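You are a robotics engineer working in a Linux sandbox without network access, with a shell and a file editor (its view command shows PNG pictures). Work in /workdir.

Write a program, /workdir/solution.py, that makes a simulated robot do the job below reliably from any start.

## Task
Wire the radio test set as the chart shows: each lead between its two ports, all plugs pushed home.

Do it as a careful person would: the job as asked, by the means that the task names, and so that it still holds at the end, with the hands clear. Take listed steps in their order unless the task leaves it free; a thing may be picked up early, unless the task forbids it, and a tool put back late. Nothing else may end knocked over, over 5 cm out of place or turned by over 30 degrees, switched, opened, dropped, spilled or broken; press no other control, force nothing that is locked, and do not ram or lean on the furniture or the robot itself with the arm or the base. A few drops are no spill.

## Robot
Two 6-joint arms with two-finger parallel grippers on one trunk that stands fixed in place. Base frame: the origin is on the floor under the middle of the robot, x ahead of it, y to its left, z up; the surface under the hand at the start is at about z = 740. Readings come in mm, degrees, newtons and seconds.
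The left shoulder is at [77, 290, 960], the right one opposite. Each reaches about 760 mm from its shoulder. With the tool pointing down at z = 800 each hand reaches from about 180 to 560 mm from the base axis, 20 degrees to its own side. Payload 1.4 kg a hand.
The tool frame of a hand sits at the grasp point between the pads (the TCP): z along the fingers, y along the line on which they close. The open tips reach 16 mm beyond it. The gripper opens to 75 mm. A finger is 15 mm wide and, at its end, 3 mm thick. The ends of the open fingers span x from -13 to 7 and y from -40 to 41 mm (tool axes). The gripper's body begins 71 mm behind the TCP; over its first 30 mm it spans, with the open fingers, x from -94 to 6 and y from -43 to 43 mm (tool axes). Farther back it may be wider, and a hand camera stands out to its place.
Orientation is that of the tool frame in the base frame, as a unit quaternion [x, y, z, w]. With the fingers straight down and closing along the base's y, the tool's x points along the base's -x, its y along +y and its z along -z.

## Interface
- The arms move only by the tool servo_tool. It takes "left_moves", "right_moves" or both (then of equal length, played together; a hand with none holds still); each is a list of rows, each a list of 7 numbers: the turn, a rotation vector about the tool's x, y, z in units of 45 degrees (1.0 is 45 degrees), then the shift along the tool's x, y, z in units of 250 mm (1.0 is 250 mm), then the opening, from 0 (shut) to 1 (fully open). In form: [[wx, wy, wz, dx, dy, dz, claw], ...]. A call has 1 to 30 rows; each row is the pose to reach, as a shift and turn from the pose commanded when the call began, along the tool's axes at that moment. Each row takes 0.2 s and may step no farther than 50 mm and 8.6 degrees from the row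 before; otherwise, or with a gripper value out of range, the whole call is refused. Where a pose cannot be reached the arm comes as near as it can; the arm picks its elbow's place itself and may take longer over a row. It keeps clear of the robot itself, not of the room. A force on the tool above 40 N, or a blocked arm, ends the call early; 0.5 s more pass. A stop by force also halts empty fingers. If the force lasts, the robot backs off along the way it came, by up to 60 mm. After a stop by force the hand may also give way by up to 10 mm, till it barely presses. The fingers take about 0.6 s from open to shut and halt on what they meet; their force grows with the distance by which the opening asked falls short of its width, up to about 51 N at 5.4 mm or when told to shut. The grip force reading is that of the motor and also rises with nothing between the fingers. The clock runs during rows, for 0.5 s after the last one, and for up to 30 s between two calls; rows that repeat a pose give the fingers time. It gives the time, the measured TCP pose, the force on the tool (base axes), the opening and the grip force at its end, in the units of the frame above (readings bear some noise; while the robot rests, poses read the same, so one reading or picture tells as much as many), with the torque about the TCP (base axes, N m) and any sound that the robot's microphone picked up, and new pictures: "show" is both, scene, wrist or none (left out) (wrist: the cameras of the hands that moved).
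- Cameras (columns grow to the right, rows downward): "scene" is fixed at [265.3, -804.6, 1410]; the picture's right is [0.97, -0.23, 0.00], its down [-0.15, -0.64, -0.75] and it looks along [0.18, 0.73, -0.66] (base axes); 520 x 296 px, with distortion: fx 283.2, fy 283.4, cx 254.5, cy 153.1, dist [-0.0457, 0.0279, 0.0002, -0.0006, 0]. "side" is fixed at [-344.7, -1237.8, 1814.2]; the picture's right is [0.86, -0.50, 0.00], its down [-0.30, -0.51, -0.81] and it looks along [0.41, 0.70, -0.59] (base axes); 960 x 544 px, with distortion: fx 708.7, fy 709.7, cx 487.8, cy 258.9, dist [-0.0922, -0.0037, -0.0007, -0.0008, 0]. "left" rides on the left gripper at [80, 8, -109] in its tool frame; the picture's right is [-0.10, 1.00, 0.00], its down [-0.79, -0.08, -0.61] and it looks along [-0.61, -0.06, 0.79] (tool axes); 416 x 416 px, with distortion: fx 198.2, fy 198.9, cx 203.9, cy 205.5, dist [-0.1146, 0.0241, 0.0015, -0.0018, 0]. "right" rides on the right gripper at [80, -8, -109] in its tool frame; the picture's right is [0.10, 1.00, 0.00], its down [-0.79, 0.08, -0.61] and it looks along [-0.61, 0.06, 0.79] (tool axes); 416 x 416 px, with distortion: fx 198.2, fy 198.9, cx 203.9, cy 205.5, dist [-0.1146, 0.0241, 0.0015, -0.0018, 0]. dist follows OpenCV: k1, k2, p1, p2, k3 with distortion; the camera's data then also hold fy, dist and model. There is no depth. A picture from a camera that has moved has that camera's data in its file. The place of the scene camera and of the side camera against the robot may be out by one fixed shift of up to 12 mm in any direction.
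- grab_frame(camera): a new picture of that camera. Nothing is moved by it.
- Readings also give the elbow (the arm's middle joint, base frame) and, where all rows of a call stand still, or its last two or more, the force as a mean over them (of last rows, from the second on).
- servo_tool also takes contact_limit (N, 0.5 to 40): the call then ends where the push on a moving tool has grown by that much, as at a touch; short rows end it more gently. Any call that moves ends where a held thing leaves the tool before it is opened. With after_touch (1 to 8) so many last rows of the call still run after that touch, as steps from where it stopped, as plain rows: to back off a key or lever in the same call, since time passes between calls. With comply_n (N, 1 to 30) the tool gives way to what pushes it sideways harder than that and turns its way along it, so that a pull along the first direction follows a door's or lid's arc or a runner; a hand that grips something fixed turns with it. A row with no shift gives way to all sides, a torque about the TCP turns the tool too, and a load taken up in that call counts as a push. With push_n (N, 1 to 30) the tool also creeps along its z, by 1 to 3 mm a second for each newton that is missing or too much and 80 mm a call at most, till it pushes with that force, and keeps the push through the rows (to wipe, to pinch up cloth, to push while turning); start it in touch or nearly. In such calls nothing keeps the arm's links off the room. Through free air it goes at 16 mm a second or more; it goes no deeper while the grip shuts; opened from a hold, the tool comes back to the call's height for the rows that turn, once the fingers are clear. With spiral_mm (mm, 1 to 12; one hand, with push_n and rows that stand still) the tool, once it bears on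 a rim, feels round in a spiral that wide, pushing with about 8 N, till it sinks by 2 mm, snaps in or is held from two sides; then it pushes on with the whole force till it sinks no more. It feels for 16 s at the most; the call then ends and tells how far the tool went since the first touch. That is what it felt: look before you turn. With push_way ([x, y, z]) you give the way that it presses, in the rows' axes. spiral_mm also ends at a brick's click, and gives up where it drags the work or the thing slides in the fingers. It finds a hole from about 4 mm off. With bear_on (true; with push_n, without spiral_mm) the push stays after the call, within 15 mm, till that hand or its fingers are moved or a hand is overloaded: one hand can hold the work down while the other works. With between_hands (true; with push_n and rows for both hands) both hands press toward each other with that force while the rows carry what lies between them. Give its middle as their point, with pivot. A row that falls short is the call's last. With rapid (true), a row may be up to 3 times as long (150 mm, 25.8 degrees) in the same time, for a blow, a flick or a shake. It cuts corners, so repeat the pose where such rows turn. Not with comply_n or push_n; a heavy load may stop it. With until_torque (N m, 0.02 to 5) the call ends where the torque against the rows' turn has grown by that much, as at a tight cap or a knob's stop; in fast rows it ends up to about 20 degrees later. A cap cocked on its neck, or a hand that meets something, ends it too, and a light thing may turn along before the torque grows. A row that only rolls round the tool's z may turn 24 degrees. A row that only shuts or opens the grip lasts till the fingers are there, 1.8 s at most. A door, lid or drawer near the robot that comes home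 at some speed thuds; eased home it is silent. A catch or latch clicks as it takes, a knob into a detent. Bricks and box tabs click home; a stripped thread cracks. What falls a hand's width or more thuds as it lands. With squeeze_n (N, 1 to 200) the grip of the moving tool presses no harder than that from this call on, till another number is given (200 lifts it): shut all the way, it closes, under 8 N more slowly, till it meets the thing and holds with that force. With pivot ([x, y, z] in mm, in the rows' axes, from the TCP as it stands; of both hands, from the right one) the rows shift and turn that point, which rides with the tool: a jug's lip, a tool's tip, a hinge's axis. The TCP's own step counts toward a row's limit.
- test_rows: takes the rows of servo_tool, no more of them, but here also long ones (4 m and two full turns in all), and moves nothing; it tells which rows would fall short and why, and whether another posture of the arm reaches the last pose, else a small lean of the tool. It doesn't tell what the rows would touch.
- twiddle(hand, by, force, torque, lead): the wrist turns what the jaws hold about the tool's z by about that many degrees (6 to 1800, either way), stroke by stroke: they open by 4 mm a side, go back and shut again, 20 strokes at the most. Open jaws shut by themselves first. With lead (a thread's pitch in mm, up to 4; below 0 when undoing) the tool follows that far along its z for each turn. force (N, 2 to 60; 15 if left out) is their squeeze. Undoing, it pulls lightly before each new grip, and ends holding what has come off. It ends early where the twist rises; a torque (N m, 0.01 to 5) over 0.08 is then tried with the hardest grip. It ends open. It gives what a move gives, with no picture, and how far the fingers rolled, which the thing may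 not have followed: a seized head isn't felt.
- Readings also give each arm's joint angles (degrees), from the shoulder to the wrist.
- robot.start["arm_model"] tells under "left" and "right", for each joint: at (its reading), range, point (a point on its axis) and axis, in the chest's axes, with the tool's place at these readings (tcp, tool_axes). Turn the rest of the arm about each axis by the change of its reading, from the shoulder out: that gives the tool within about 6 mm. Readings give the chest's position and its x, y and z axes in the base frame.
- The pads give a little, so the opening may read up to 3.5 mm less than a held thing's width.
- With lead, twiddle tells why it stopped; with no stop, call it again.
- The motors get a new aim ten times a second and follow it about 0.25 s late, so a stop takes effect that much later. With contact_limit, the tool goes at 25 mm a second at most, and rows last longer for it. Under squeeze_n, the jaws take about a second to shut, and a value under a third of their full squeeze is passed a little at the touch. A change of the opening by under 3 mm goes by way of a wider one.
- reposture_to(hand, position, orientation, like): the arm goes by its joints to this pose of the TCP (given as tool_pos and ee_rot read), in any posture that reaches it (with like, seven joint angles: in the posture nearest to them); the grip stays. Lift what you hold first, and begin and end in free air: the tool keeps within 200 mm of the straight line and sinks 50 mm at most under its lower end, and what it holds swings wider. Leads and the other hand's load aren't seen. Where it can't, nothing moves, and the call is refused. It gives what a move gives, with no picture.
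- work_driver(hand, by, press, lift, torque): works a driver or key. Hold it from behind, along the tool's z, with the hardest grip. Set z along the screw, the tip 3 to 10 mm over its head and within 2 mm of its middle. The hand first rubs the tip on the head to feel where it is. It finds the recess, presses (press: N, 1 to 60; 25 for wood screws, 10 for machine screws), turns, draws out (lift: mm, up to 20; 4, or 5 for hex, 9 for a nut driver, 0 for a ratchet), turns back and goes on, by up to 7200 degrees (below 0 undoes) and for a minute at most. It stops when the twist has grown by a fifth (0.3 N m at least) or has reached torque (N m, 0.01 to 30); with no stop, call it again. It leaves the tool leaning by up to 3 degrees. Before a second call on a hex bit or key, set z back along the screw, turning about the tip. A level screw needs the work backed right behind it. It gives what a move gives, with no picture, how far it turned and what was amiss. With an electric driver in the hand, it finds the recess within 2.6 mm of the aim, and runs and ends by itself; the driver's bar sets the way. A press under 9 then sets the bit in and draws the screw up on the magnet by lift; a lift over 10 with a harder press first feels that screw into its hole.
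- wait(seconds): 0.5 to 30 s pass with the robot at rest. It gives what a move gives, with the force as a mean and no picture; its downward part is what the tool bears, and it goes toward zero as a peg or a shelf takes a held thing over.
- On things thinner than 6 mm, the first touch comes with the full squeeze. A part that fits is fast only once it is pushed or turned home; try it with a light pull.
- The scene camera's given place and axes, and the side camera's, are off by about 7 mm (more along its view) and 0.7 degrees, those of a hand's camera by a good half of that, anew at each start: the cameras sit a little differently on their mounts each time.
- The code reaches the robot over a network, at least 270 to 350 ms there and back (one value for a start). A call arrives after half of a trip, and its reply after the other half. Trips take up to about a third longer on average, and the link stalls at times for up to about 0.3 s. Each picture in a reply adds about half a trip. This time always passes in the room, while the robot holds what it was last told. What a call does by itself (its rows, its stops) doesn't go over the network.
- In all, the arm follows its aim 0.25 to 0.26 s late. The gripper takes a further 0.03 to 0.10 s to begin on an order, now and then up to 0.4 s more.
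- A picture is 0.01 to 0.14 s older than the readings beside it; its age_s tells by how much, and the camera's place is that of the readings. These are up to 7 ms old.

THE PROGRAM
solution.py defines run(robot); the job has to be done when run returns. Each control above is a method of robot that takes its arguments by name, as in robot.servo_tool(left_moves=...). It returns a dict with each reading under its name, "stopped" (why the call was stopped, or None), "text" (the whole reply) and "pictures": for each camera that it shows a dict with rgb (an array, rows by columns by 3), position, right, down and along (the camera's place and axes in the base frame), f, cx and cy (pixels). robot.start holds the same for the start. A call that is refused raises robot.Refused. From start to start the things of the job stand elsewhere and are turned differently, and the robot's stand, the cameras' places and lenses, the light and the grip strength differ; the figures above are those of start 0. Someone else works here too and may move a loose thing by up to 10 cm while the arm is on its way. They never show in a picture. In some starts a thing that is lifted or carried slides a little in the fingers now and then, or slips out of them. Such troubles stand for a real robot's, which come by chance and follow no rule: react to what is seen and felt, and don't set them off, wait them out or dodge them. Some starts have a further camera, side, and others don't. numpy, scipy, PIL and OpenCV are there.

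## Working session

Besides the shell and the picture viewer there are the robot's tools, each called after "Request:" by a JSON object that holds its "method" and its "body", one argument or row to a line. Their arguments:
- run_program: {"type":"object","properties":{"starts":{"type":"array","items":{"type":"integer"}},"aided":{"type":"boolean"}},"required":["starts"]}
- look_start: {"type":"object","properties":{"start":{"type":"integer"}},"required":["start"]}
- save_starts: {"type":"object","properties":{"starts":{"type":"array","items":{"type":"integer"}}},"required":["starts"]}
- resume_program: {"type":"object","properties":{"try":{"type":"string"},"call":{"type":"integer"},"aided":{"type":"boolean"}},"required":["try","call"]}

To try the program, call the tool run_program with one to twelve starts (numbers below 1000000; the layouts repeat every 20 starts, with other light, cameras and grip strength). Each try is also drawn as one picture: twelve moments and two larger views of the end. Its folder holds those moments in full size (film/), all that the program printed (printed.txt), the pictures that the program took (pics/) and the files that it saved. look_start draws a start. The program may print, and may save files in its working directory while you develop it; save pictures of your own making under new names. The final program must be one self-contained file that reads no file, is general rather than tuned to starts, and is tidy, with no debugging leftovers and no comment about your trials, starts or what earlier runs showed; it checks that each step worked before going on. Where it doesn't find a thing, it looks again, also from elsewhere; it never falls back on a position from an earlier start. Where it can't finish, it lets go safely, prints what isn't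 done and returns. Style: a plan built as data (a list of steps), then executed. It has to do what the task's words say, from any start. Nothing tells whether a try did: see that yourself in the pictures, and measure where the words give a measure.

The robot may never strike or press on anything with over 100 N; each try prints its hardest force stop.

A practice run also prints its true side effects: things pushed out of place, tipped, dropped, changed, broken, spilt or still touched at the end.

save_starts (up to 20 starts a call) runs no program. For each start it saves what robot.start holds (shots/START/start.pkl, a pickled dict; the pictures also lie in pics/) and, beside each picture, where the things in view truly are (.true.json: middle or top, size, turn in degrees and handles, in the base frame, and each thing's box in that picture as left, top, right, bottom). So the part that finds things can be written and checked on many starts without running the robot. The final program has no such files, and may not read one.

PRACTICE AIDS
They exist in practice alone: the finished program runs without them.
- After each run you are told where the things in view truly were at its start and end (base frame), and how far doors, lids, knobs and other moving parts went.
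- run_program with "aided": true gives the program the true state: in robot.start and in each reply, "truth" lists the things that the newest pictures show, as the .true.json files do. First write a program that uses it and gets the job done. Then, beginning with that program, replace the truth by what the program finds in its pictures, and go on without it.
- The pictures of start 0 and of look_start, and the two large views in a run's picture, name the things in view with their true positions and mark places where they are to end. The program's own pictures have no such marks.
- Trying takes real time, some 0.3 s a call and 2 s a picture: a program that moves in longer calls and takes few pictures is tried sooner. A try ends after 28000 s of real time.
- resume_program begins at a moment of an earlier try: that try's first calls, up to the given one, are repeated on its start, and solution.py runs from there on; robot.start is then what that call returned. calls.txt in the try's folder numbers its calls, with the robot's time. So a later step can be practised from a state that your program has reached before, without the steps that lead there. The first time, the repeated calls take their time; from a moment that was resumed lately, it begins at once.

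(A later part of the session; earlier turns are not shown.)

```bash
cd /workdir && cat src/3_arm.py
```

```text
# ------------------------------------------------------------------ where things and hands really are

JOINTS = [0, 1, 3, 4, 5, 6]
# An arm's errors, usual value and spread: joint zeros, sag under gravity and gear play (rad),
# the hand against its wrist and the arm's foot against the floor (mm and rad).
ERROR_USUAL = np.r_[np.zeros(6), np.radians([.3, .3, 2.5, .8]), np.radians([-.13, -.11, -.05]),
                    np.zeros(6), 0, 0, -3, np.radians([.2, -1.1])]
ERROR_SPREAD = np.r_[np.radians([1, 1, 1, 2.5, 2, 1.5]), np.radians([.7, .5, 1, 1]), np.radians([.05] * 3),
                     6, 3, 8, np.radians([1, 1, 2]), 12, 4, 5, np.radians([.4, .5])]
WOBBLE = np.r_[.5, .5, .35, np.radians([.15] * 3)]    # what these leave unexplained in one picture


class Scene:
    """A running estimate of the two arms' errors and the three units' places."""

    def __init__(self):
        n = len(ERROR_USUAL)
        self.slot = {"left": slice(0, n), "right": slice(n, 2 * n)}
        self.slot.update({name: slice(2 * n + 3 * k, 2 * n + 3 * k + 3) for k, name in enumerate(UNITS)})
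        self.state = np.r_[ERROR_USUAL, ERROR_USUAL, np.zeros(9)]
        self.knowledge = np.diag(np.r_[ERROR_SPREAD, ERROR_SPREAD, [30, 30, 5] * 3] ** -2.0)
        self.found = []
        self.plugged = set()
        self.popped = False     # whether a plug was heard to come out

    def face(self, name):
        return face_pose(self.state[self.slot[name]])

    def port(self, port):
        name, label = port
        return self.face(name) @ pose((0, UNITS[name].offset(label), PORT_HEIGHT))

    def room(self, points):
        """How far points lie in front of the row of units."""
        room = np.full(len(points), 1000.0)
        for name in self.found:
            local = carry(inverse(self.face(name)), points)
            room = np.minimum(room, np.maximum(-local[:, 0], np.abs(local[:, 1]) - UNITS[name].width / 2))
        return room

    def on_mat(self, points):
        x, y, _ = carry(inverse(self.expected("switch")), points).T
        return (self.room(points) > 3) & (points[:, 0] > 150) & (x < 70) & (np.abs(y) < 650)

    def mark_units(self, view):
        slices = [carry(self.face(name), edges(box((x, x + 50), (-unit.width / 2, unit.width / 2), (1, unit.height))))
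                  for name, unit in UNITS.items() if name in self.found for x in (0, 50, 100)]
        view.units = view.silhouette(slices)

    def clearance(self, points):
        """How far points keep from the units and from the plugs in them."""
        least = 1000.0
        for name in self.found:
            unit, local = UNITS[name], carry(inverse(self.face(name)), points)
            boxes = [((0, -unit.width / 2, 0), (260, unit.width / 2, unit.height)), *unit.fittings]
            boxes += [((-45, unit.offset(label) - 8, 22), (0, unit.offset(label) + 8, 39))
                      for label in unit.ports if (name, label) in self.plugged]
            for low, high in boxes:
                beyond = np.maximum(np.array(low) - local, local - np.array(high))
                least = min(least, (np.linalg.norm(np.maximum(beyond, 0), axis=1)
                                    + np.minimum(beyond.max(1), 0)).min())
        return least

    def loosen(self, name, spread):
        """Allow for a unit having shifted by about so many millimetres."""
        doubt, slot = np.linalg.inv(self.knowledge), self.slot[name]
        doubt[slot, slot] += np.diag([spread, spread, spread / 4]) ** 2
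        self.knowledge = np.linalg.inv(doubt)

    def explain(self, view, marks, noise):
        """The state, its certainty and the hand's wobble that go best with these marks."""
        arm, n = view.arm, len(self.state)
        start = np.r_[self.state, np.zeros(6)]
        prior = np.diag(np.r_[np.zeros(n), WOBBLE ** -2.0])
        prior[:n, :n] = self.knowledge
        names = np.array([name for name, _, _ in marks])
        points, seen = (np.array([mark[k] for mark in marks]) for k in (1, 2))
        own = self.slot[arm.side]
        state = start.copy()
        for tolerance in (30, 3, 1, .6):
            def camera_at(errors):
                return arm.camera(view.joints, view.slack, errors) @ nudge(state[n:])

            camera = camera_at(state[own])
            _, by_error = slopes(lambda e: twist_of(inverse(camera) @ camera_at(e)), state[own], ERROR_SPREAD / 1e3)
            slope, misses = np.zeros((len(marks), 2, n + 6)), np.zeros((len(marks), 2))
            for name in set(names):
                mine, slot = names == name, self.slot[name]
                pixels, by = slopes(lambda v: view.project(carry(face_pose(v[6:]), points[mine]), camera @ nudge(v[:6])),
                                    np.r_[np.zeros(6), state[slot]], np.r_[TWIST_STEP, .01, .01, .01])
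                misses[mine] = seen[mine] - pixels
                slope[mine, :, own], slope[mine, :, slot], slope[mine, :, n:] = \
                    by[..., :6] @ by_error, by[..., 6:], by[..., :6]
            weight = np.repeat(1 / (1 + (misses ** 2).sum(1) / (4 * noise * tolerance) ** 2) ** 2, 2) / noise ** 2
            slope = slope.reshape(-1, n + 6)
            knowledge = prior + (slope.T * weight) @ slope
            state += np.linalg.solve(knowledge, (slope.T * weight) @ misses.ravel() + prior @ (start - state))
        view.pose = camera_at(state[own])
        view.agreeing = list(names[np.linalg.norm(misses, axis=1) < 3 * noise])
        knowledge = knowledge[:n, :n] - knowledge[:n, n:] @ np.linalg.solve(knowledge[n:, n:], knowledge[n:, :n])
        return state[:n], knowledge, state[n:]

    def expected(self, name):
        """Where a unit's face should be, going by what has been found."""
        known = name if name in self.found else self.found[0]
        return self.face(known) @ pose((0, UNITS[name].beside - UNITS[known].beside, 0))

    def search(self, view, name, widely):
        """Look for a unit all over the picture or about its place in the row."""
        if widely:
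            xs, y, span = range(400, 660, 14), UNITS[name].beside - 20, 220
        else:
            x, y, _ = self.expected(name)[:3, 3]
            xs, span = x + np.arange(-42, 43, 14), 46
            ends = view.project(carry(self.expected(name), [(0, -70, 42), (0, 70, 42)]))
            if not view.inside(ends, 5).all() or np.linalg.norm(ends[0] - ends[1]) < 75:
                return
        tilts = [0] if view.arm.placed else np.arange(-7.5, 8, 2.5)
        match, place, marks = search_face(view, name, xs, y, span, tilts)
        if match < (.8 if widely else .65):
            return
        before = self.state.copy(), self.knowledge, list(self.found)
        if name not in self.found:
            self.state[self.slot[name]] = place
            self.found.append(name)
        self.state, self.knowledge, _ = self.explain(view, marks, 2.5)
        if len(find_marks(view, name, self.face(name), 7)) >= len(UNITS[name].ports) + 1:
            view.arm.placed = True
        else:
            self.state, self.knowledge, self.found = before
            view.arm.predict(view)

    def learn(self, view, reaches):
        """Set the view's pose right by the lettering in it, and keep what that teaches."""
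        learnt = None
        for reach in reaches:
            marks = [mark for name in self.found for mark in find_marks(view, name, self.face(name), reach)]
            if len(marks) >= 2:
                learnt = self.explain(view, marks, .25)
        if len(view.agreeing) >= 2:
            self.state, self.knowledge, view.arm.wobble = learnt
        else:
            view.arm.predict(view)


# ------------------------------------------------------------------ the arms

FRICTION = np.radians([.3, .95, .75, .8, .65, .5])      # by how much a joint trails its command
STIFFNESS = np.array([80, 80, 80, 10, 10, 10]) * 1e3    # N mm per radian
GEAR_PLAY = np.radians(.12)


def line(start, end, pace, turn=6.0):
    """Poses along the straight way, at most so many millimetres and degrees apart."""
    twist = twist_of(inverse(start) @ end)
    count = int(np.ceil(max(np.linalg.norm(twist[:3]) / pace, np.degrees(np.linalg.norm(twist[3:])) / turn, .01)))
    return [start @ nudge(twist * (k + 1) / count) for k in range(count)]


class Arm:
    """One arm. Goals and the tool's pose are true ones; joints and commands are as it reads them."""

    def __init__(self, robot, side, scene):
        self.robot, self.side, self.scene = robot, side, scene
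        start = robot.start
        model = start["arm_model"][side]
        chest = pose(start["chest position"])
        chest[:3, :3] = Rotation.from_matrix(np.array(start["chest axes"]).T).as_matrix()
        self.points = carry(chest, np.array(model["point"])[JOINTS])
        self.axes = np.array(model["axis"])[JOINTS] @ chest[:3, :3].T
        self.axes /= np.linalg.norm(self.axes, axis=1, keepdims=True)
        self.limits = np.radians(model["range"])[JOINTS]
        self.command = self.home = np.radians(model["at"])[JOINTS]
        self.home_tool = self.read_pose(start)
        self.mount = inverse(self.home_tool) @ camera_pose(start["pictures"][side])
        self.tool_in_camera = inverse(self.mount)
        self.friction = FRICTION
        self.bias = self.usual_bias = np.zeros(6)   # by how much the joints rest beside their commands
        self.slack = np.zeros(6)
        self.wobble = np.zeros(6)
        self.placed = False
        self.claw = 75.0
        self.read(start)

    def read_pose(self, reply):
        result = pose(reply[f"{self.side}_tool_pos"])
        result[:3, :3] = Rotation.from_quat(reply[f"{self.side}_ee_rot"]).as_matrix()
        return result

    def read(self, reply):
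        self.reply = reply
        angles = np.radians(reply[f"{self.side}_joint angles"])[JOINTS]
        self.joints = self.invert(self.nominal, self.read_pose(reply), angles)
        self.opening = reply[f"{self.side}_grip_width"]
        self.force = np.array(reply.get(f"{self.side}_mean force", reply[f"{self.side}_wrist_force"]))

    # -- kinematics

    def chain(self, joints):
        """The tool's pose as the arm reckons it, and each joint's axis and a point on it."""
        frame, axes, points = np.eye(4), [], []
        for axis, point, angle in zip(self.axes, self.points, joints - self.home):
            axes.append(frame[:3, :3] @ axis)
            points.append(carry(frame, point))
            turn = np.eye(4)
            turn[:3, :3] = cv2.Rodrigues(axis * angle)[0]
            turn[:3, 3] = point - turn[:3, :3] @ point
            frame = frame @ turn
        return frame @ self.home_tool, np.array(axes), np.array(points)

    def nominal(self, joints):
        return self.chain(joints)[0]

    def camera(self, joints, slack, errors):
        zeros, sag, play, hand, foot = np.split(errors, [6, 10, 13, 19])
        tool, axes, points = self.chain(joints)
        weight = carry(tool, (-45, 0, -150))
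        loads = np.array([(weight + points[2] + points[3]) / 3, (weight + points[3]) / 2, weight, weight])
        arms = loads - points[1:5]
        true = joints + zeros
        true[1:5] += sag * (arms[:, 0] * axes[1:5, 1] - arms[:, 1] * axes[1:5, 0]) / 300
        true[[0, 4, 5]] += play * slack[[0, 4, 5]]
        stand = pose(self.points[0]) @ nudge(np.r_[foot, 0]) @ pose(-self.points[0])
        return stand @ self.nominal(true) @ nudge(hand) @ self.mount

    def true(self, joints):
        errors = self.scene.state[self.scene.slot[self.side]]
        return self.camera(joints, self.slack, errors) @ nudge(self.wobble) @ self.tool_in_camera

    @property
    def tool(self):
        return self.true(self.joints)

    def invert(self, forward, goal, joints):
        for _ in range(25):
            tool = forward(joints)
            miss = np.r_[goal[:3, 3] - tool[:3, 3], twist_of(goal @ inverse(tool))[3:]]
            if np.abs(miss / TWIST_STEP).max() < 1:
                break
            _, axes, points = self.chain(joints)
            slope = np.c_[np.cross(axes, tool[:3, 3] - points) / 300, axes].T
            step = np.linalg.solve(slope.T @ slope + 1e-4 * np.eye(6), slope.T @ (miss / [300, 300, 300, 1, 1, 1]))
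            joints = joints + step * min(1, .5 / np.abs(step).max())
        return joints

    def margin(self, goal):
        """How many degrees the joints keep from their limits at a goal; below 0 it is out of reach."""
        wrist = carry(goal, (-45, 0, -240)) - self.points[0]
        swing = np.arctan2(wrist[1], wrist[0])
        joints = np.array([-swing, .4, 2, 0, np.pi / 2, np.radians(heading(goal @ hand_pose())) - swing])
        joints[5] = (joints[5] + np.pi) % (2 * np.pi) - np.pi
        joints = self.invert(self.true, goal, joints)
        if gap(self.true(joints), goal) > 1:
            return -100.0
        limits = self.limits + np.radians([[50, -75], [60, 0], [18, 0], [0, 0], [0, 0], [0, 0]])
        return np.degrees(min((joints - limits[:, 0]).min(), (limits[:, 1] - joints).min()))

    # -- motion

    def send(self, commands, **options):
        """Command these joint angles, a row each. Tells whether the arm went through them all."""
        poses = [self.nominal(self.command)]
        for command in commands:
            poses += line(poses[-1], self.nominal(command), 48, 8.3)
        self.heard = ""
        while True:
            rows = [twist_of(inverse(poses[0]) @ each) for each in poses[1:31]]
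            rows = [[*map(float, np.r_[row[3:] / np.radians(45), row[:3] / 250]), self.claw / 75] for row in rows]
            poses = poses[len(rows):]
            self.read(self.robot.servo_tool(**{f"{self.side}_moves": rows}, **(options if len(poses) == 1 else {})))
            self.heard += str(self.reply.get("heard", ""))
            self.scene.popped |= "pop" in self.heard
            if self.reply["stopped"] or "out of reach" in self.reply["text"]:
                self.command = self.joints
                return False
            if len(poses) == 1:
                self.command = commands[-1]
                return True

    def follow(self, goals, rest=2, pushes=None, touch=False, **options):
        """Pass through goals, leading each joint by its friction and by what it yields to a push."""
        path = [self.joints]
        for goal in goals:
            path.append(self.invert(self.true, goal, path[-1]))
        far = np.abs(path[-1] - path[0]).max() > .15
        if far:
            self.bias = self.usual_bias
        lead = before = np.clip(self.command - self.joints - self.bias, -self.friction, self.friction)
        slack, commands = self.slack, []
        for k, (joints, step) in enumerate(zip(path[1:], np.diff(path, axis=0))):
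            lead = np.clip(lead + 12 * step, -self.friction, self.friction)
            slack = np.clip(slack + step / GEAR_PLAY, -1, 1)
            commands.append(joints + self.bias + lead)
            if pushes is not None:
                tool, axes, points = self.chain(joints)
                commands[-1] += np.cross(axes, tool[:3, 3] - points) @ pushes[k] / STIFFNESS
        whole = self.send(commands + commands[-1:] * rest, **options)
        moved = self.joints - path[0]
        self.slack = np.where(np.abs(moved) > 4 * GEAR_PLAY, slack, np.clip(self.slack + moved / GEAR_PLAY, -1, 1))
        if whole and rest > 1 and not touch and np.abs(path[-1] - self.joints).max() < .035:
            self.learn_friction(path[-1] - self.joints, lead, far | (lead * before < 0))
        return whole

    def learn_friction(self, short, lead, turned):
        """Learn from how far the joints fell short at the end of a free move."""
        driven = np.where(np.abs(lead) > .9 * self.friction, np.sign(lead), 0)
        lag = short * driven * turned
        self.friction = np.clip(self.friction + np.where(lag > 0, .1, .18) * lag, .5 * FRICTION, 2 * FRICTION)
        trail = self.command - self.joints - self.bias
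        self.bias = self.bias + trail - np.where(driven, driven * self.friction, np.clip(trail, -self.friction, self.friction))
        self.usual_bias = .85 * self.usual_bias + .15 * self.bias

    def move(self, *goals, pace=32.0, **options):
        """Go straight from goal to goal, and ease into the last."""
        poses = [self.tool]
        for goal in goals:
            poses += line(poses[-1], goal, pace)
        last = twist_of(inverse(poses[-1]) @ poses[-2])
        easing = [poses[-1] @ nudge(last * share) for share in (.4, .12)] if gap(*poses[-2:]) > 5 else []
        return self.follow(poses[1:-1] + easing + poses[-1:], **options)

    def creep(self, goal, point, pace=5.0, **options):
        """Bring a point of the tool to its goal near by, sparing joints that would have to turn back."""
        wanted = self.invert(self.true, goal, self.joints) - self.joints
        tool, axes, points = self.chain(self.joints)
        effect = np.c_[np.cross(axes, carry(tool, point) - points), 50 * axes].T
        trail = (self.command - self.joints - self.bias) / self.friction
        plans = []
        for moving in product((0, 1), repeat=6):
            step = np.linalg.lstsq(effect * moving, effect @ wanted, rcond=None)[0]
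            doubt = np.where(np.sign(step) * trail > .9, .08, .45) * self.friction * moving
            plans.append((np.sum((effect @ (step - wanted)) ** 2) + np.sum((effect * doubt) ** 2), step))
        step = min(plans, key=lambda plan: plan[0])[1]
        count = int(np.linalg.norm(effect @ step) / pace) + 1
        return self.follow([self.true(self.joints + step * (k + 1) / count) for k in range(count)], **options)

    def settle(self, goal, point, tolerance, pace=5.0):
        """Creep on till a point of the tool is within a tolerance (ahead, to the left, up) of its goal."""
        for _ in range(4):
            if (np.abs(self.miss(goal, point)) < tolerance).all() or not self.creep(goal, point, pace):
                break

    def miss(self, goal, point):
        """By how much a point of the tool is off its goal: ahead, to the left and up."""
        return (carry(self.tool, point) - carry(goal, point)) @ pose(yaw=heading(goal @ hand_pose()))[:3, :3]

    def grip(self, opening):
        self.claw = float(opening)
        return self.send([self.command] * 2)

    # -- sight

    def picture(self):
        if self.side not in self.reply.get("pictures", {}):
            self.send([self.command], show="wrist")
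        view = View(self.reply["pictures"][self.side])
        view.joints = self.invert(self.nominal, view.pose @ inverse(self.mount), self.joints)
        view.arm, view.slack, view.opening = self, self.slack, self.opening
        return view

    def predict(self, view):
        """Give a view the pose that the readings lead one to expect."""
        self.wobble = np.zeros(6)
        view.pose = self.camera(view.joints, view.slack, self.scene.state[self.scene.slot[self.side]])
        view.mark_hand(self.tool_in_camera, view.opening)
        view.agreeing = []

    def look(self):
        """The newest picture, with its true pose."""
        view = self.picture()
        self.predict(view)
        self.scene.learn(view, (6,))
        self.scene.mark_units(view)
        return view
```

```bash
cd /workdir && sed -n 1,290p src/4_job.py
```

```text
# ------------------------------------------------------------------ ways to take a plug

WORK_LEAN = 48.0    # with this lean the camera clears the mat and the fingers clear a unit's face
WORK = hand_pose((-14, 0, 9.6), 0, WORK_LEAN)   # the hand on a plug that it is to plug in
FINGERTIP = (0, 0, 16)
FINGER_SIDE = np.array([(x, 0, z) for z in range(16, -36, -1) for x in np.linspace(-6 - .75 * (16 - z), 6, 12)])
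SAG = (8, 28)       # the heights between which a lead hangs from its ports
SPRING = 48.0       # by so many degrees at most a cable turns its plug back when that is let go


@dataclass(frozen=True)
class Grip:
    name: tuple
    spot: np.ndarray    # the place taken, in the plug's frame
    hand: np.ndarray    # the hand's pose in the plug's frame
    width: float        # of what it takes
    span: tuple         # from where to where about the spot the fingers would catch a hanging lead
    cost: float

    @property
    def final(self):
        return self.name == ("work",)


def grips(around):
    """The ways to take a plug, each with a cost for its awkwardness and for what is in the fingers' way."""
    to_plug = inverse(around.plug)
    spots = [(f"body {x}", pose((x, 0, 0)), 16, abs(x)) for x in (0, 7, -7)] + [("boot", pose((-18, 0, 0)), 7, 30)]
    for k, frame in enumerate(around.cable[1:]):
        frame = to_plug @ frame
        spots.append((f"cable {k}", pose((*frame[:2, 3], 0), heading(frame)), 4.5, 40 + 6 * k))
    ways = [(("work",), pose((-2, 0, 0)), WORK_LEAN, 16, 0, 0)]
    ways += [((name, lean, turn, rise), frame @ pose(yaw=turn), lean, width, rise,
              45 + cost + abs(lean - 15) / 3 + turn / 9 + 5 * rise)
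             for name, frame, width, cost in spots for lean in (4, 18, 33, 48) for turn in (0, 180)
             for rise in ((0, 3.5) if width == 16 and lean < 20 else (0,))]
    found = []
    for name, spot, lean, width, rise, cost in ways:
        hand = hand_pose(lean=lean) @ pose((0, 0, -16))
        xs, _, zs = carry(hand, FINGER_SIDE).T
        low, tall, span = ((xs[zs < zs.min() + top].min() - 3, xs[zs < zs.min() + top].max() + 3) for top in (4, 16, 28))
        if name == ("work",):
            span = (-16, 32)    # a lead over the nose would be carried along
        frame = around.plug @ spot
        cost += 3 * (around.area(around.low, frame, *low, width + 18, 3) * (.1 if rise else 1)
                     + around.area(around.tall, frame, *tall, width + 20, 12)
                     + around.area(around.hanging, frame, *span, width + 24, *SAG))
        hand = shifted(spot @ hand, (0, 0, MAT_Z + 1.4 + rise - PLUG_Z - zs.min()))
        found.append(Grip(name, spot, hand, width, span, cost))
    return found


def level(plug):
    return pose((*plug[:2, 3], PLUG_Z), heading(plug))


def wrapped(angle):
    return (angle + 180) % 360 - 180


def hover(hand):
    return shifted(hand @ pose((0, 0, -8)), (0, 0, 30))


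# ------------------------------------------------------------------ the work

IN_REACH = 8.0      # degrees that the joints must keep from their limits
AIMS = ((0, 5), (0, 6), (2.2, 6), (-2.2, 6))    # where to feel for a port: to its left and above it
PUSHES = (15, 21)   # newtons
GRASPS = 7          # for one plug, before the others get their turn
ROUNDS = 5


class Job:
    """The steps of the work. Each tells whether it went well."""

    def __init__(self, robot):
        self.scene = Scene()
        self.arms = {side: Arm(robot, side, self.scene) for side in ("left", "right")}
        self.parked = set()
        self.loose = {colour: [] for colour in CHART}   # where loose plugs were last seen
        self.crowding = Counter()   # how much the second lead lies in the way of the first one's plugs

    # -- getting about

    def clearance(self, hand):
        return self.scene.clearance(carry(hand, HAND))

    def can_go(self, arm, hand, clearance=8.0):
        """Whether a hand keeps clear of the units and the robot's stand there, and gets there."""
        points = carry(hand, HAND)
        return arm.placed and self.scene.clearance(points) > clearance and \
            not ((points[:, 0] < 172) & (points[:, 2] < 900)).any() and arm.margin(hand) > IN_REACH

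    def arms_for(self, y):
        """The arms, the nearer first; the one at work is preferred."""
        return sorted(self.arms.values(), key=lambda arm: abs(arm.points[0, 1] - y) + 120 * (arm.side in self.parked))

    def arms_at(self, colour, port):
        """The arms that can plug into a port."""
        seat = self.seat(colour, port)
        return [arm for arm in self.arms_for(seat[1, 3]) if arm.placed and
                all(arm.margin(seat @ pose((x, 0, 0), 0, tilt) @ WORK) > IN_REACH + 6 for x, tilt in ((8, 0), (-30, 9)))]

    def seat(self, colour, port):
        return self.scene.port(port) @ pose((-SHAPES[colour].shoulder, 0, 0))

    def travel(self, arm, goal, **options):
        """Move the empty hand, over the units if need be and with the other arm out of the way."""
        for other in self.arms:
            if other != arm.side:
                self.park(other)
        self.parked.discard(arm.side)
        return arm.move(*self.route(arm.tool, goal), **options)

    def route(self, start, goal):
        needed = min(12, self.clearance(start) - 1, self.clearance(goal) - 1)
        for lift in (None, 0, 30, 70, 120):
            way = [start, goal]
            if lift is not None:
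                z = max(start[2, 3], goal[2, 3]) + lift
                way[1:1] = [shifted(end, (-.3 * (z - end[2, 3]), 0, z - end[2, 3])) for end in way if z > end[2, 3]]
            if all(self.clearance(hand) > needed for a, b in zip(way, way[1:]) for hand in line(a, b, 12)):
                break
        return way[1:]

    def park(self, side):
        arm = self.arms[side]
        rest = hand_pose((310, np.sign(arm.points[0, 1]) * 470, 960), 0, 10)
        for _ in range(2):
            if side not in self.parked:
                arm.move(*self.route(arm.tool, rest), rest=0)
                if gap(arm.tool, rest) < 60:
                    self.parked.add(side)
        return side in self.parked

    def look_down(self, spot, heights=(825, 890)):
        """A view from above of a spot on the mat, or None if no hand gets there."""
        for back, lean in ((5, 5), (45, 15), (-45, 0), (100, 30)):
            for z in heights:
                hand = hand_pose((spot[0] - back, spot[1], z + lean), 0, lean)
                for arm in self.arms_for(spot[1]):
                    if self.can_go(arm, hand):
                        arm.claw = JAW
                        self.travel(arm, hand, show="wrist")
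                        return arm.look()
        return None

    # -- finding things

    def survey(self, side):
        """Find the units, and from them and its own fingers where this hand truly is."""
        arm, scene, out = self.arms[side], self.scene, 1 if side == "left" else -1
        wanted = {"switch", "analyser" if out > 0 else "chamber"}
        views = []
        for x, y, z, yaw in ((370, 170, 850, 0), (370, 350, 850, -15), (370, 10, 850, 10),
                             (350, 90, 880, 0), (380, 260, 830, -25), (350, 430, 880, 0), (350, -60, 880, 0)):
            if len(views) >= 3 and arm.placed and wanted <= set(scene.found):
                break
            self.travel(arm, hand_pose((x, out * y - 20, z), out * yaw, 40), rest=3, show="wrist")
            views.append(arm.picture())
            if len(views) == 3:
                arm.tool_in_camera = find_tool(views, arm.tool_in_camera, arm.opening)
            for view in views if len(views) >= 3 else []:
                if view.hand is None or len(view.agreeing) < 2:
                    arm.predict(view)
                    for name in UNITS:
                        if not arm.placed or name not in scene.found:
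                            scene.search(view, name, not scene.found)
                    if arm.placed:
                        scene.learn(view, (7, 4))
        note(arm, "survey", side, [len(view.agreeing) for view in views], scene.found, scene.state[-9:])  # dev
        return arm.placed and wanted <= set(scene.found)

    def take_stock(self):
        """Note the loose plugs, and which leads lie in the way of which."""
        for y in (-320, -100, 100, 320):
            view = self.look_down(carry(self.scene.face("switch"), (-115, y, 0)), (875, 830))
            for colour in CHART if view else ():
                for plug in self.sightings(view, colour, .55):
                    if len(self.loose[colour]) < 2 and all(gap(plug, other) > 25 for other in self.loose[colour]):
                        self.loose[colour].append(plug)
                        around = Surroundings(view, colour, plug)
                        for other, mask in around.leads.items():
                            self.crowding[colour, other] += min(around.area(mask, plug, -15, 10, 36, 3) / 40, 1)
        note(None, "stock", {c: [brief(p) for p in self.loose[c]] for c in CHART}, {k: round(v, 1) for k, v in self.crowding.items() if v > .1})  # dev
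        return all(len(plugs) == 2 for plugs in self.loose.values())

    def sightings(self, view, colour, least):
        """The loose plugs of a lead in a view, the surest first."""
        seats = [self.seat(colour, port) for port in CHART[colour] if port in self.scene.plugged]
        found = sorted(find_plugs(view, colour, self.scene.on_mat), key=lambda each: -each[1])
        view.fits = [round(float(fit), 2) for _, fit in found]  # dev
        return [level(plug) for plug, fit in found if fit > least and
                all(gap(plug, seat) < 470 and np.linalg.norm(view.project(plug[:3, 3]) - view.project(seat[:3, 3])) > 10
                    for seat in seats)][:2 - len(seats)]

    def pick_out(self, colour, port):
        """Of a lead's loose plugs, the one that goes to this port without crossing the cable."""
        outer = max if port == CHART[colour][0] else min
        return outer(self.loose[colour], key=lambda plug: plug[1, 3], default=None)

    def locate(self, colour, port):
        """Find the plug for a port and what lies about it, searching the mat if it is not where it was."""
        seats = [self.seat(colour, end)[:3, 3] for end in CHART[colour] if end in self.scene.plugged]
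        middle = np.mean([self.scene.port(end)[:3, 3] for end in CHART[colour]], axis=0) - (100, 0, 0)
        spots = [carry(self.scene.face("switch"), (x, y, 0)) for x in (-70, -190) for y in range(-480, 481, 160)]
        spots = sorted((spot for spot in spots if all(np.linalg.norm(spot - seat) < 430 for seat in seats)),
                       key=lambda spot: np.linalg.norm(spot - middle))
        strung = [lead for lead, ends in CHART.items() if self.scene.plugged & set(ends)]
        for tries in range(len(spots) + 3):
            plug = self.pick_out(colour, port)
            if plug is None and not spots:
                break
            spot = spots.pop(0) if plug is None else plug[:3, 3]
            view = self.look_down(spot, (825, 890) if plug is not None else (875, 830))
            seen = self.sightings(view, colour, .45 if tries < 3 else .33) if view else []
            unseen = [old for old in self.loose[colour]
                      if np.linalg.norm(old[:2, 3] - spot[:2]) > 130 and all(gap(old, new) > 45 for new in seen)]
            self.loose[colour] = (seen + unseen)[:2 - len(seats)]
            plug = self.pick_out(colour, port)
            view and note(view.arm, "locate", len(view.agreeing), view.fits, [brief(p) for p in self.loose[colour]])  # dev
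            if any(plug is new for new in seen) and (np.linalg.norm(plug[:2, 3] - spot[:2]) < 50 or tries > 3):
                return Surroundings(view, colour, plug, strung)
        return None

    # -- taking a plug and laying it down

    def choose_grip(self, around, colour, port, penalty):
        """The best arm and grip, and the place to move the plug to if it can't be plugged in at once."""
        plugging = self.arms_at(colour, port)
        choices, places = [], None
        for grip in sorted(grips(around), key=lambda grip: grip.cost + penalty(grip)):
            cost, hand = grip.cost + penalty(grip), around.plug @ grip.hand
            if len(choices) >= 10 or any(choice[0] <= cost for choice in choices):
                break
            arm = next((arm for arm in (plugging if grip.final else self.arms_for(hand[1, 3]))
                        if self.can_go(arm, hand, 3) and self.can_go(arm, hover(hand), 3)), None)
            if arm and grip.final:
                choices.append((cost, arm, grip, None))
            elif arm:
                places = places or self.clear_places(around, colour, port, plugging)
                ways = [(cost + more + self.hindrance(around, grip, place), place) for more, place in places]
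                for total, place in sorted(ways, key=lambda way: way[0]):
                    if self.can_carry(arm, grip, around.plug, place):
                        choices.append((total, arm, grip, place))
                        break
        return min(choices, key=lambda choice: choice[0], default=None)

    def clear_places(self, around, colour, port, plugging):
        """Places near by, with their costs, where a plug would come to lie free and handy for plugging in."""
        plug, target = around.plug, self.scene.port(port)
        tether = [self.scene.port(end) for end in CHART[colour] if end in self.scene.plugged]
        anchor = carry(around.cable[-1], (10 * len(around.cable) - 80, 0, 0))
        turn = wrapped(heading(target) - heading(plug))
        places = []
        for shift, share in product(grid(6) * 18, (0, 1, 1.5) if abs(turn) > 25 else (0,)):
            place = pose(plug[:3, 3] + (*shift, 0), heading(plug) + np.clip(share * turn, -130, 130))
            if self.scene.room(place[None, :3, 3])[0] < 55 or place[0, 3] < 290 or \
                    any(gap(place, end) > max(300, gap(plug, end)) for end in tether):
                continue
            pull = place[:2, 3] - anchor[:2]
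            spring = wrapped(np.degrees(np.arctan2(pull[1], pull[0])) - heading(place))
            rest = place @ pose(yaw=np.clip(spring, -SPRING, SPRING))
            cost = around.area(around.foreign, rest, -25, 20, 46, 3) + around.area(around.hanging, rest, -26, 38, 52, *SAG)
            cost += 60 * around.unseen(rest) + .25 * np.linalg.norm(shift) + .05 * gap(place, target) + 4 * share
            cost += .4 * abs(wrapped(heading(rest) - heading(target))) + .5 * max(0, 70 - np.linalg.norm(pull))
            places.append((cost, place, rest))
        handy, others = [], []
        for cost, place, rest in sorted(places, key=lambda each: each[0])[:150]:
            if len(handy) < 30:
                ready = any(self.can_go(arm, rest @ WORK, 8) for arm in plugging)
                (handy if ready else others).append((cost + 200 * (not ready), place))
        return handy + others[:15]

    @staticmethod
    def hindrance(around, grip, place):
        """How much the fingers would brush on the way to a place: they must not drag a hanging lead."""
        return sum(around.area(around.hanging, each @ grip.spot, *grip.span, grip.width + 18, *SAG)
                   + .1 * around.area(around.tall, each, -20, 25, 24, 12) for each in line(around.plug, place, 15, 40))

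    def can_carry(self, arm, grip, plug, place):
        return self.can_go(arm, place @ grip.hand, 3) and all(
            self.scene.clearance(np.vstack([carry(each @ grip.hand, HAND), carry(each, (27, 0, 0))])) > 2
            for each in line(plug, place, 15, 20))

    def take(self, arm, colour, plug, grip):
        """Close the fingers on a plug. Gives its pose in the tool's frame, or None with the hand clear."""
        arm.claw = grip.width + 10
        self.travel(arm, hover(plug @ grip.hand), show="wrist")
```

```bash
cd /workdir && sed -n 290,560p src/4_job.py; cat dev/notes.py; cat dev/wrap.py
```

```text
        self.travel(arm, hover(plug @ grip.hand), show="wrist")
        view = arm.look()
        seen, fit = fit_plug(view, colour, plug, (2, 8, 1.5, 8, 2, 3), 10)
        note(arm, "hover", len(view.agreeing), round(float(fit), 2), rel(plug, seen))  # dev
        if fit < .25:
            return None
        goal = (level(seen) if fit > .4 else plug) @ grip.hand
        arm.settle(shifted(goal, (0, 0, 15)), FINGERTIP, (3, 1.5, 4), 12)
        for depth in (-.3, -1, -1.7):
            arm.creep(shifted(goal, (0, 0, depth)), FINGERTIP, touch=True)
            along, left, up = arm.miss(goal, FINGERTIP)
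            note(arm, "down", np.r_[along, left, up])  # dev
            if (abs(along) < 3.5 and abs(left) < 3 and up < 1.2) or up > 6:
                break
        if up < 3:
            arm.grip(0)
            note(arm, "shut", arm.opening)  # dev
            if max(grip.width - 5, .8) < arm.opening < grip.width + .8:
                along, _, up = arm.miss(goal, FINGERTIP)
                return inverse(grip.hand) @ pose((-along, 0, -up))
        self.let_go(arm, grip.width + 10)
        return None

    def let_go(self, arm, opening=JAW):
        arm.grip(opening)
        arm.move(shifted(arm.tool @ pose((0, 0, -22)), (0, 0, 28)), pace=14, rest=0)

    def lay_down(self, arm, hand, lift, opening=JAW):
        """Carry what is held to where the hand has this pose, and leave it there."""
        arm.move(shifted(arm.tool, (0, 0, lift)), shifted(hand, (0, 0, 7)), shifted(hand, (0, 0, 1)), pace=10, touch=True)
        self.let_go(arm, opening)

    # -- plugging in

    @staticmethod
    def in_hand(view, colour, held):
        """The plug's pose in the tool's frame as a picture shows it."""
        view.sort_colours(.4)
        roll = pose(roll=30 if SHAPES[colour] is HEX and view.opening < 13.4 else 0)
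        guess = view.pose @ view.arm.tool_in_camera @ held
        plug, fit = fit_plug(view, colour, guess @ roll, (.5, .7, 2.5, 3, 1, 1), 5, True)
        swung, better = max((fit_plug(view, colour, guess @ pose(pitch=pitch) @ roll, (.5, .7, 1.5, 3, 4, 1), 3, True)
                             for pitch in (-12, 12, 24)), key=lambda each: each[1])
        note(view.arm, "in hand", round(float(fit), 2), rel(guess, plug)[[2, 4]], round(float(better), 2), rel(guess, swung)[[2, 4]], "pitch %.0f" % np.degrees(np.arcsin(guess[2, 0])))  # dev
        if better > max(fit + .03, .45) and abs(twist_of(inverse(guess @ roll) @ swung)[4]) > np.radians(8):
            plug, fit = swung, better
        _, _, up, _, pitch, _ = twist_of(inverse(guess) @ plug @ inverse(roll))
        return held @ nudge((0, 0, up, 0, pitch, 0)) if fit > .33 else held

    def plug_in(self, arm, colour, port, held):
        """Bring the held plug to its port, feel for the hole and push it home."""
        shape = SHAPES[colour]

        def goal(depth, left=0.0, up=0.0, tilt=shape.tilt):
            """The hand's pose with the plug's tip so far inside the port."""
            return self.scene.port(port) @ pose((depth, left, up), 0, tilt) @ pose((-shape.tip, 0, 0)) @ inverse(held)

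        def tip():
            return carry(inverse(self.scene.port(port)) @ arm.tool @ held, (shape.tip, 0, 0))

        back = np.clip(50 - self.scene.room(arm.tool[None, :3, 3])[0], 0, 15) + 15 * (tip()[0] > -35)
        lifted = shifted(arm.tool @ held @ pose((-back, 0, 0)) @ inverse(held), (0, 0, 12))
        high = shifted(lifted, (-back / 2, 0, max(0, MAT_Z + 64 - lifted[2, 3])))
        if not arm.move(lifted, high, *self.route(high, goal(-32, 0, 22)), goal(-14, 0, 5), pace=22, show="wrist"):
            if arm.opening < 9 or not arm.move(*self.route(arm.tool, goal(-14, 0, 5)), pace=12, show="wrist"):
                return False
        for left, up in AIMS:
            if arm.opening < 9:
                return False
            view = arm.look()
            held = self.in_hand(view, colour, held)
            note(arm, "standoff", view.agreeing.count(port[0]), tip())  # dev
            if self.clearance(goal(shape.tip - shape.shoulder, tilt=0)) < -2:
                return False
            arm.settle(goal(-4, left, up), carry(held, (shape.tip, 0, 0)), (2.5, .7, 1.5), 4)
            note(arm, "ready", tip())  # dev
            # Pressed on the face above the port, the tip slides down with the soft wrist till the hole takes it.
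            arm.follow([goal(depth, left, up) for depth in np.arange(-3, 7.6 + up, 1.5)], touch=True)
            depth, left, up = tip()
            note(arm, "probe", tip())  # dev
            if up > -4.5 and self.push_home(arm, lambda depth, tilt: goal(depth, left, up, tilt), shape, depth, shape.tilt):
                return True
            depth, left, up = tip()
            held = held @ pose((np.clip(.5 - depth, -2, 3), 0, 0))
            arm.move(goal(-6, left, up), goal(-14, 0, 5), pace=4, show="wrist")
        return False

    def push_home(self, arm, goal, shape, depth, tilt):
        """Level the plug under a light push, then push till it is heard to snap in."""
        way = (goal(0, -6) @ inverse(WORK))[:3, 0]
        home = shape.tip - shape.shoulder + 1
        rows = [(goal(depth + 1, tilt * share), 5) for share in (.75, .5, .25, 0)]
        for force in PUSHES:
            rows += [(goal(home, 0), force * share) for share in (.45, .65, .85, 1, 1, 1, 1, .7, .35, .1, 0)]
            arm.follow([hand for hand, _ in rows], pushes=[way * push for _, push in rows], touch=True, rest=1)
            note(arm, "push", arm.heard, rel(goal(home, 0) @ inverse(WORK), arm.tool @ inverse(WORK)))  # dev
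            if "snap" in arm.heard:
                return True
            if arm.opening < 9 or gap(arm.tool, goal(home, 0)) > 10:
                break
            rows = []
        return False

    def connect(self, colour, port):
        """Get one plug of a lead into its port, moving it clear of other things first if need be."""
        tried = Counter()
        for _ in range(GRASPS):
            around = self.locate(colour, port)
            choice = around and self.choose_grip(
                around, colour, port, lambda grip: 40 * tried[grip.name] + 25 * tried["moves"] * (not grip.final))
            if choice is None:
                return False
            cost, arm, grip, place = choice
            note(arm, "grip", arm.side, grip.name, round(grip.cost), round(cost), "work", round(grips(around)[0].cost), place is not None and brief(place))  # dev
            held = self.take(arm, colour, around.plug, grip)
            tried[grip.name] += held is None or not grip.final
            if held is None:
                continue
            self.loose[colour] = [plug for plug in self.loose[colour] if plug is not around.plug]
            if grip.final and self.plug_in(arm, colour, port, held):
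                self.scene.plugged.add(port)
                self.let_go(arm)
                return True
            if arm.opening < .8:
                place = level(arm.tool)
                self.let_go(arm)
            elif grip.final:
                place = level(self.scene.port(port) @ pose((-70, 0, 0)))
                self.lay_down(arm, place @ WORK, 0)
            else:
                tried["moves"] += 1
                self.lay_down(arm, place @ grip.hand, 7, grip.width + 10)
            self.loose[colour].append(place)
        return False

    # -- checking the work

    def seated(self, view, colour, port):
        """How far a view shows a plug to stand out beyond its seat, or None if it shows none there."""
        seat = self.seat(colour, port)
        guesses = [seat @ pose((-out, 0, 0), roll=roll) for out in (0, 5) for roll in (0, 30)]
        plug, fit = max((fit_plug(view, colour, guess, (5, .7, .7, 10, 2, 2), 4) for guess in guesses),
                        key=lambda each: each[1])
        out, left, up = -carry(inverse(seat), plug[:3, 3])
        note(view.arm, "seat", colour, port, round(float(fit), 2), np.r_[out, left, up])  # dev
        return out if fit > .4 and abs(left) < 4 else None

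    def open_port(self, view, port):
        name, label = port
        hole = (0, UNITS[name].offset(label), PORT_HEIGHT)
        return any(np.allclose(point, hole) for _, point, _ in find_marks(view, name, self.scene.face(name), 3))

    def inspect(self):
        """Look at each plug in its port. One that stands out is pushed in; one that is gone is to be done anew."""
        scene = self.scene
        popped, scene.popped = scene.popped, False
        due = {port: colour for colour, ports in CHART.items() for port in ports if port in scene.plugged}
        standing, gone = {}, []
        groups = [(name, unit.ports[k:k + 3]) for name, unit in UNITS.items() for k in range(0, len(unit.ports), 3)]
        for name, labels in sorted(groups, key=lambda group: scene.port((group[0], group[1][1]))[1, 3]):
            ports = [(name, label) for label in labels if (name, label) in due]
            for shift in ((-42, 0, 0), (-70, 45, 0), (-70, -45, 0)):
                view = ports and self.look_down(carry(scene.port((name, labels[1])), shift))
                for port in list(ports) if view else ():
                    out = self.seated(view, due[port], port)
                    if self.open_port(view, port):
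                        gone.append(port)
                    elif out is not None:
                        standing[port] = out
                    else:
                        continue
                    ports.remove(port)
            gone += ports if popped else []
        scene.plugged -= set(gone)
        unexplained = popped and not gone
        for port in sorted(standing, key=standing.get, reverse=True):
            if standing[port] > 3.5 or unexplained:
                unexplained &= not self.press(due[port], port, standing[port])
        return not gone

    def press(self, colour, port, out):
        """Take a plug where it sticks in its port and push. Tells whether it snapped in."""
        shape, seat, snapped = SHAPES[colour], self.seat(colour, port), False
        home = shape.tip - shape.shoulder
        for arm in self.arms_at(colour, port)[:1]:
            arm.claw = JAW
            self.travel(arm, hover(seat @ pose((-out, 0, 0)) @ WORK), show="wrist")
            arm.look()

            def goal(depth, tilt):
                return self.seat(colour, port) @ pose((depth - home, 0, 0), 0, tilt) @ WORK

            arm.settle(shifted(goal(home - out, 0), (0, 0, 15)), FINGERTIP, (3, 1.5, 4), 12)
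            arm.settle(goal(home - out, 0), FINGERTIP, (2, 1.2, 1.5))
            arm.grip(0)
            snapped = arm.opening > 9 and self.push_home(arm, goal, shape, home - out, 0)
            self.let_go(arm)
        return snapped

    # -- the plan

    def overhang(self, colour, plug):
        """How nearly a lead, once it is plugged in, will hang over a plug."""
        a, b = (self.scene.port(port)[:2, 3] for port in CHART[colour])
        angle = np.linspace(0, np.pi, 30)[:, None]
        bow = (a + b) / 2 + (a - b) / 2 * np.cos(angle) + np.abs(np.sin(angle)) ** .7 * (-140, 0)
        return np.exp(-(np.linalg.norm(bow - plug[:2, 3], axis=1).min() / 35) ** 2)

    def open_ports(self):
        return [(colour, port) for colour, ports in CHART.items() for port in ports if port not in self.scene.plugged]

    def wiring_plan(self):
        """The steps for the open ports, in the order in which the leads are least in each other's way."""
        leads = list(dict(self.open_ports()))
        trouble = {(first, later): self.crowding[first, later] + sum(self.overhang(first, plug) for plug in self.loose[later])
                   for first, later in permutations(leads, 2)}
        steps = []
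        for colour in min(permutations(leads), key=lambda order: sum(map(trouble.get, combinations(order, 2)))):
            ports = CHART[colour]
            if len(self.loose[colour]) == 2:    # begin with the end that drags the other one least astray
                outward = [sign * (self.scene.port(port)[1, 3] - self.pick_out(colour, port)[1, 3])
                           for sign, port in zip((1, -1), ports)]
                first = np.argmin(outward) if min(outward) > -40 else np.argmax(outward)
                ports = ports[first], ports[1 - first]
            steps += [("connect", colour, port) for port in ports if port not in self.scene.plugged]
        return steps + [("inspect",)]

    def execute(self, plan):
        """Carry out the steps, and give those that failed."""
        failed = []
        for step in plan:
            note(None, "==", *step)  # dev
            if not getattr(self, step[0])(*step[1:]):
                note(None, "FAILED", *step)  # dev
                failed.append(step)
        return failed

    def release(self, side):
        """Leave whatever a hand still holds on the mat."""
        arm = self.arms[side]
        if arm.claw == 0:
            self.lay_down(arm, shifted(arm.tool, (-40, 0, MAT_Z + 20 - arm.tool[2, 3])), 0)
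        return arm.opening > 9


SURVEY = [("survey", "left"), ("survey", "right")]
WITHDRAW = [("release", "left"), ("release", "right"), ("park", "left"), ("park", "right")]


def run(robot):
    job = Job(robot)
    try:
        job.execute(job.execute(SURVEY))
        if len(job.scene.found) == len(UNITS):
            job.execute([("take_stock",)])
            for _ in range(ROUNDS):
                job.execute(job.wiring_plan())
                if not job.open_ports() and not job.scene.popped:
                    break
    except robot.Refused as refusal:
        print("The robot refused a move:", refusal)
    for step in job.execute(WITHDRAW):
        print("Not done:", *step)
    for colour, (unit, label) in job.open_ports():
        print(f"Not done: the {colour} lead is not in the {unit}'s port {label}.")
    if not job.open_ports():
        print("All six leads are plugged in.")

# ---- development only: notes
np.set_printoptions(precision=1, suppress=True, linewidth=250, legacy="1.25")
NOTES = []
def rel(a, b):
    t = twist_of(inverse(a) @ b); return np.r_[t[:3], np.degrees(t[3:])]
def brief(p):
    return (round(p[0, 3]), round(p[1, 3]), round(heading(p)))
def note(arm, *what):
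    text = " ".join(map(str, what))
    if arm is not None:
        r = arm.reply
        near = [(x['name'][:3], *map(int, x['centre']), int(x['yaw'] + 90), x.get('tilt')) for x in r.get('truth', []) if 'plug' in x['name']
                and np.linalg.norm(np.array(x['centre']) - arm.tool[:3, 3]) < 45]
        text = f"{getattr(arm.robot, 'count', lambda: 0)()} {r['clock']:.0f}s {arm.side[0]} {text} f{arm.force.round()} {(r.get('stopped') or '')[:70]} {near or ''}"
    NOTES.append(" ".join(text.split()).replace("[ ", "["))
    if SHOW: print(NOTES[-1])
    else:
        with open("notes.txt", "a") as f: f.write(NOTES[-1] + "\n")
SHOW = False


# ---- development only: record every call
import pickle as _pickle, time as _time
_run = run
class _Recorder:
    def __init__(s, robot):
        s.robot, s.start, s.Refused, s.log = robot, robot.start, robot.Refused, []
    def count(s): return len(s.log)
    def __getattr__(s, name):
        def call(**kw):
            t=_time.time()
            try: r = getattr(s.robot, name)(**kw)
            except s.Refused as e:
                s.log.append((name, kw, ('refused', str(e)),0)); raise
            s.log.append((name, kw, r,_time.time()-t)); return r
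        return call
def run(robot):
    rec = _Recorder(robot); t=_time.time()
    try: open('main.py','w').write(open('solution.py').read().split('# ---- development only: '+'record')[0])
    except Exception as e: print(e)
    try: _run(rec)
    finally:
        _pickle.dump((dict(robot.start), rec.log), open('log.pkl', 'wb'))
        print('calls',len(rec.log),'pics',sum(len(e[2].get('pictures',())) for e in rec.log if isinstance(e[2],dict)),'real',round(_time.time()-t),'in calls',round(sum(e[3] for e in rec.log)))
```

```bash
cd /workdir && ls dev v | head -80; ls runs | tail -8; df -h . | tail -1; free -m
```

```text
dev:
ba0.py
ba1.py
ba2.py
ba3.py
base.py
col0.py
col1.py
dims.py
e1.py
e2.py
e3.py
evalh.py
evalv.py
fing.py
fr0.py
fr1.py
fr2.py
fr3.py
geo0.py
geo1.py
k0.py
lay.py
mont.py
notes.py
pics.py
plug0.py
reach.py
replay.py
t1.py
track.py
views.py
vis0.py
wrap.py
x1.py
x2.py
x3.py
x4.py
x5.py
x5h.py
x6.py
x7.py
x8.py
xhead.py
y1.py

v:
003_start0_ba.pkl
003_start0_search.pkl
003_start2_ba.pkl
003_start2_search.pkl
a.png
a0.png
a2.png
b.png
fr_005_start0.pkl
job.py
side0.png
side1.png
side2.png
side3.png
side4.png
side5.png
sides0.png
sides1.png
sides2.png
sides3.png
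sides4.png
src_v1
src_v2
008_start0
009_start0
010_start0
011_start0
012_start0
013_start0
013_start2
014_start0
/dev/vda        252G  2.1G   80G   3% /
               total        used        free      shared  buff/cache   available
Mem:            3984         345        3368          13         492        3639
Swap:              0           0           0
```

```bash
cd /workdir && cat dev/views.py dev/pics.py; ls -t /tmp/*.py 2>/dev/null | head; ls -t dev/*.py | head -5
```

```text
"""replay runs with their own code; keep every look (pose, scene, truth) and every follow"""
import sys,io,contextlib,pickle,os,numpy as np,inspect as I
sys.path.insert(0,'/workdir/dev')
from replay import *
def dump(run):
    m=load(f'/workdir/runs/{run}/main.py'); rb=Replay(run); out=[]
    look=m.Arm.look
    def new(s,*a,**k):
        v=look(s,*a,**k); fr=I.stack(0); names=[f.function for f in fr[1:5]]
        loc={}
        for f in fr[1:6]:
            for key in('colour','port','held','plug'):
                if key in f.frame.f_locals and key not in loc: loc[key]=f.frame.f_locals[key]
        pic=s.reply['pictures'][s.side]
        out.append(dict(run=run,k=rb.k,side=s.side,kind=names[0],stack=names,pic=pic,pose=v.pose.copy(),tic=s.tool_in_camera.copy(),opening=v.opening,agree=list(v.agreeing),
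            state=s.scene.state.copy(),found=list(s.scene.found),plugged=set(s.scene.plugged),truth=s.reply.get('truth',[]),**loc))
        return v
    m.Arm.look=new
    with contextlib.redirect_stdout(io.StringIO()):
        try: m.run(rb)
        except End as e: print(run,e,file=sys.stderr)
        except Exception as e: print(run,repr(e),file=sys.stderr)
    pickle.dump(out,open(f'/workdir/runs/{run}/views.pkl','wb'))
def views(run):
    p=f'/workdir/runs/{run}/views.pkl'
    if not os.path.exists(p): dump(run)
    return pickle.load(open(p,'rb'))
def make(m,d):
    sc=m.Scene(); sc.state=d['state']; sc.found=d['found']; sc.plugged=d['plugged']
    v=m.View(d['pic']); v.pose=d['pose']; v.opening=d['opening']; v.agreeing=d['agree']; v.mark_hand(d['tic'],d['opening'])
    class A: tool_in_camera=d['tic']; scene=sc; side=d['side']
    v.arm=A; sc.mark_units(v)
    return v,sc
if __name__=='__main__':
    for r in sys.argv[1:]: dump(r)
"""pics.py RUN out call... : montage of the pictures of these calls (ranges a-b allowed)"""
import sys,pickle,numpy as np,cv2
def load(run): return pickle.load(open(f'/workdir/runs/{run}/log.pkl','rb'))
def tile(ims,cols):
    h=max(i.shape[0] for i in ims); w=max(i.shape[1] for i in ims)
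    ims=[np.pad(i,((0,h-i.shape[0]),(0,w-i.shape[1]),(0,0))) for i in ims]
    while len(ims)%cols: ims.append(ims[0]*0)
    return np.vstack([np.hstack(ims[k:k+cols]) for k in range(0,len(ims),cols)])
def save(ims,out,cols): cv2.imwrite(f'/workdir/v/{out}.png',tile(ims,cols)[...,::-1])
def label(im,t):
    im=np.ascontiguousarray(im); cv2.putText(im,str(t),(4,14),0,.5,(255,0,255),1); return im
if __name__=='__main__':
    run,out=sys.argv[1:3]; _,log=load(run); calls=[]; crop=None; sc=1; cols=4
    for a in sys.argv[3:]:
        if a.startswith('crop='): crop=list(map(int,a[5:].split(',')))
        elif a.startswith('s='): sc=float(a[2:])
        elif a.startswith('c='): cols=int(a[2:])
        elif '-' in a: x,y=map(int,a.split('-')); calls+=range(x,y+1)
        else: calls.append(int(a))
    ims=[]
    for k in calls:
        r=log[k-1][2]
        for n,p in (r.get('pictures',{}) if isinstance(r,dict) else {}).items():
            im=p['rgb'][::-1,::-1]
            if crop: im=im[crop[1]:crop[3],crop[0]:crop[2]]
            ims.append(label(cv2.resize(im,None,fx=sc,fy=sc,interpolation=cv2.INTER_CUBIC),k))
    save(ims,out,min(cols,len(ims)))
/tmp/t.py
/tmp/t2.py
/tmp/t1.py
dev/y1.py
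dev/evalh.py
dev/evalv.py
dev/views.py
dev/track.py
```

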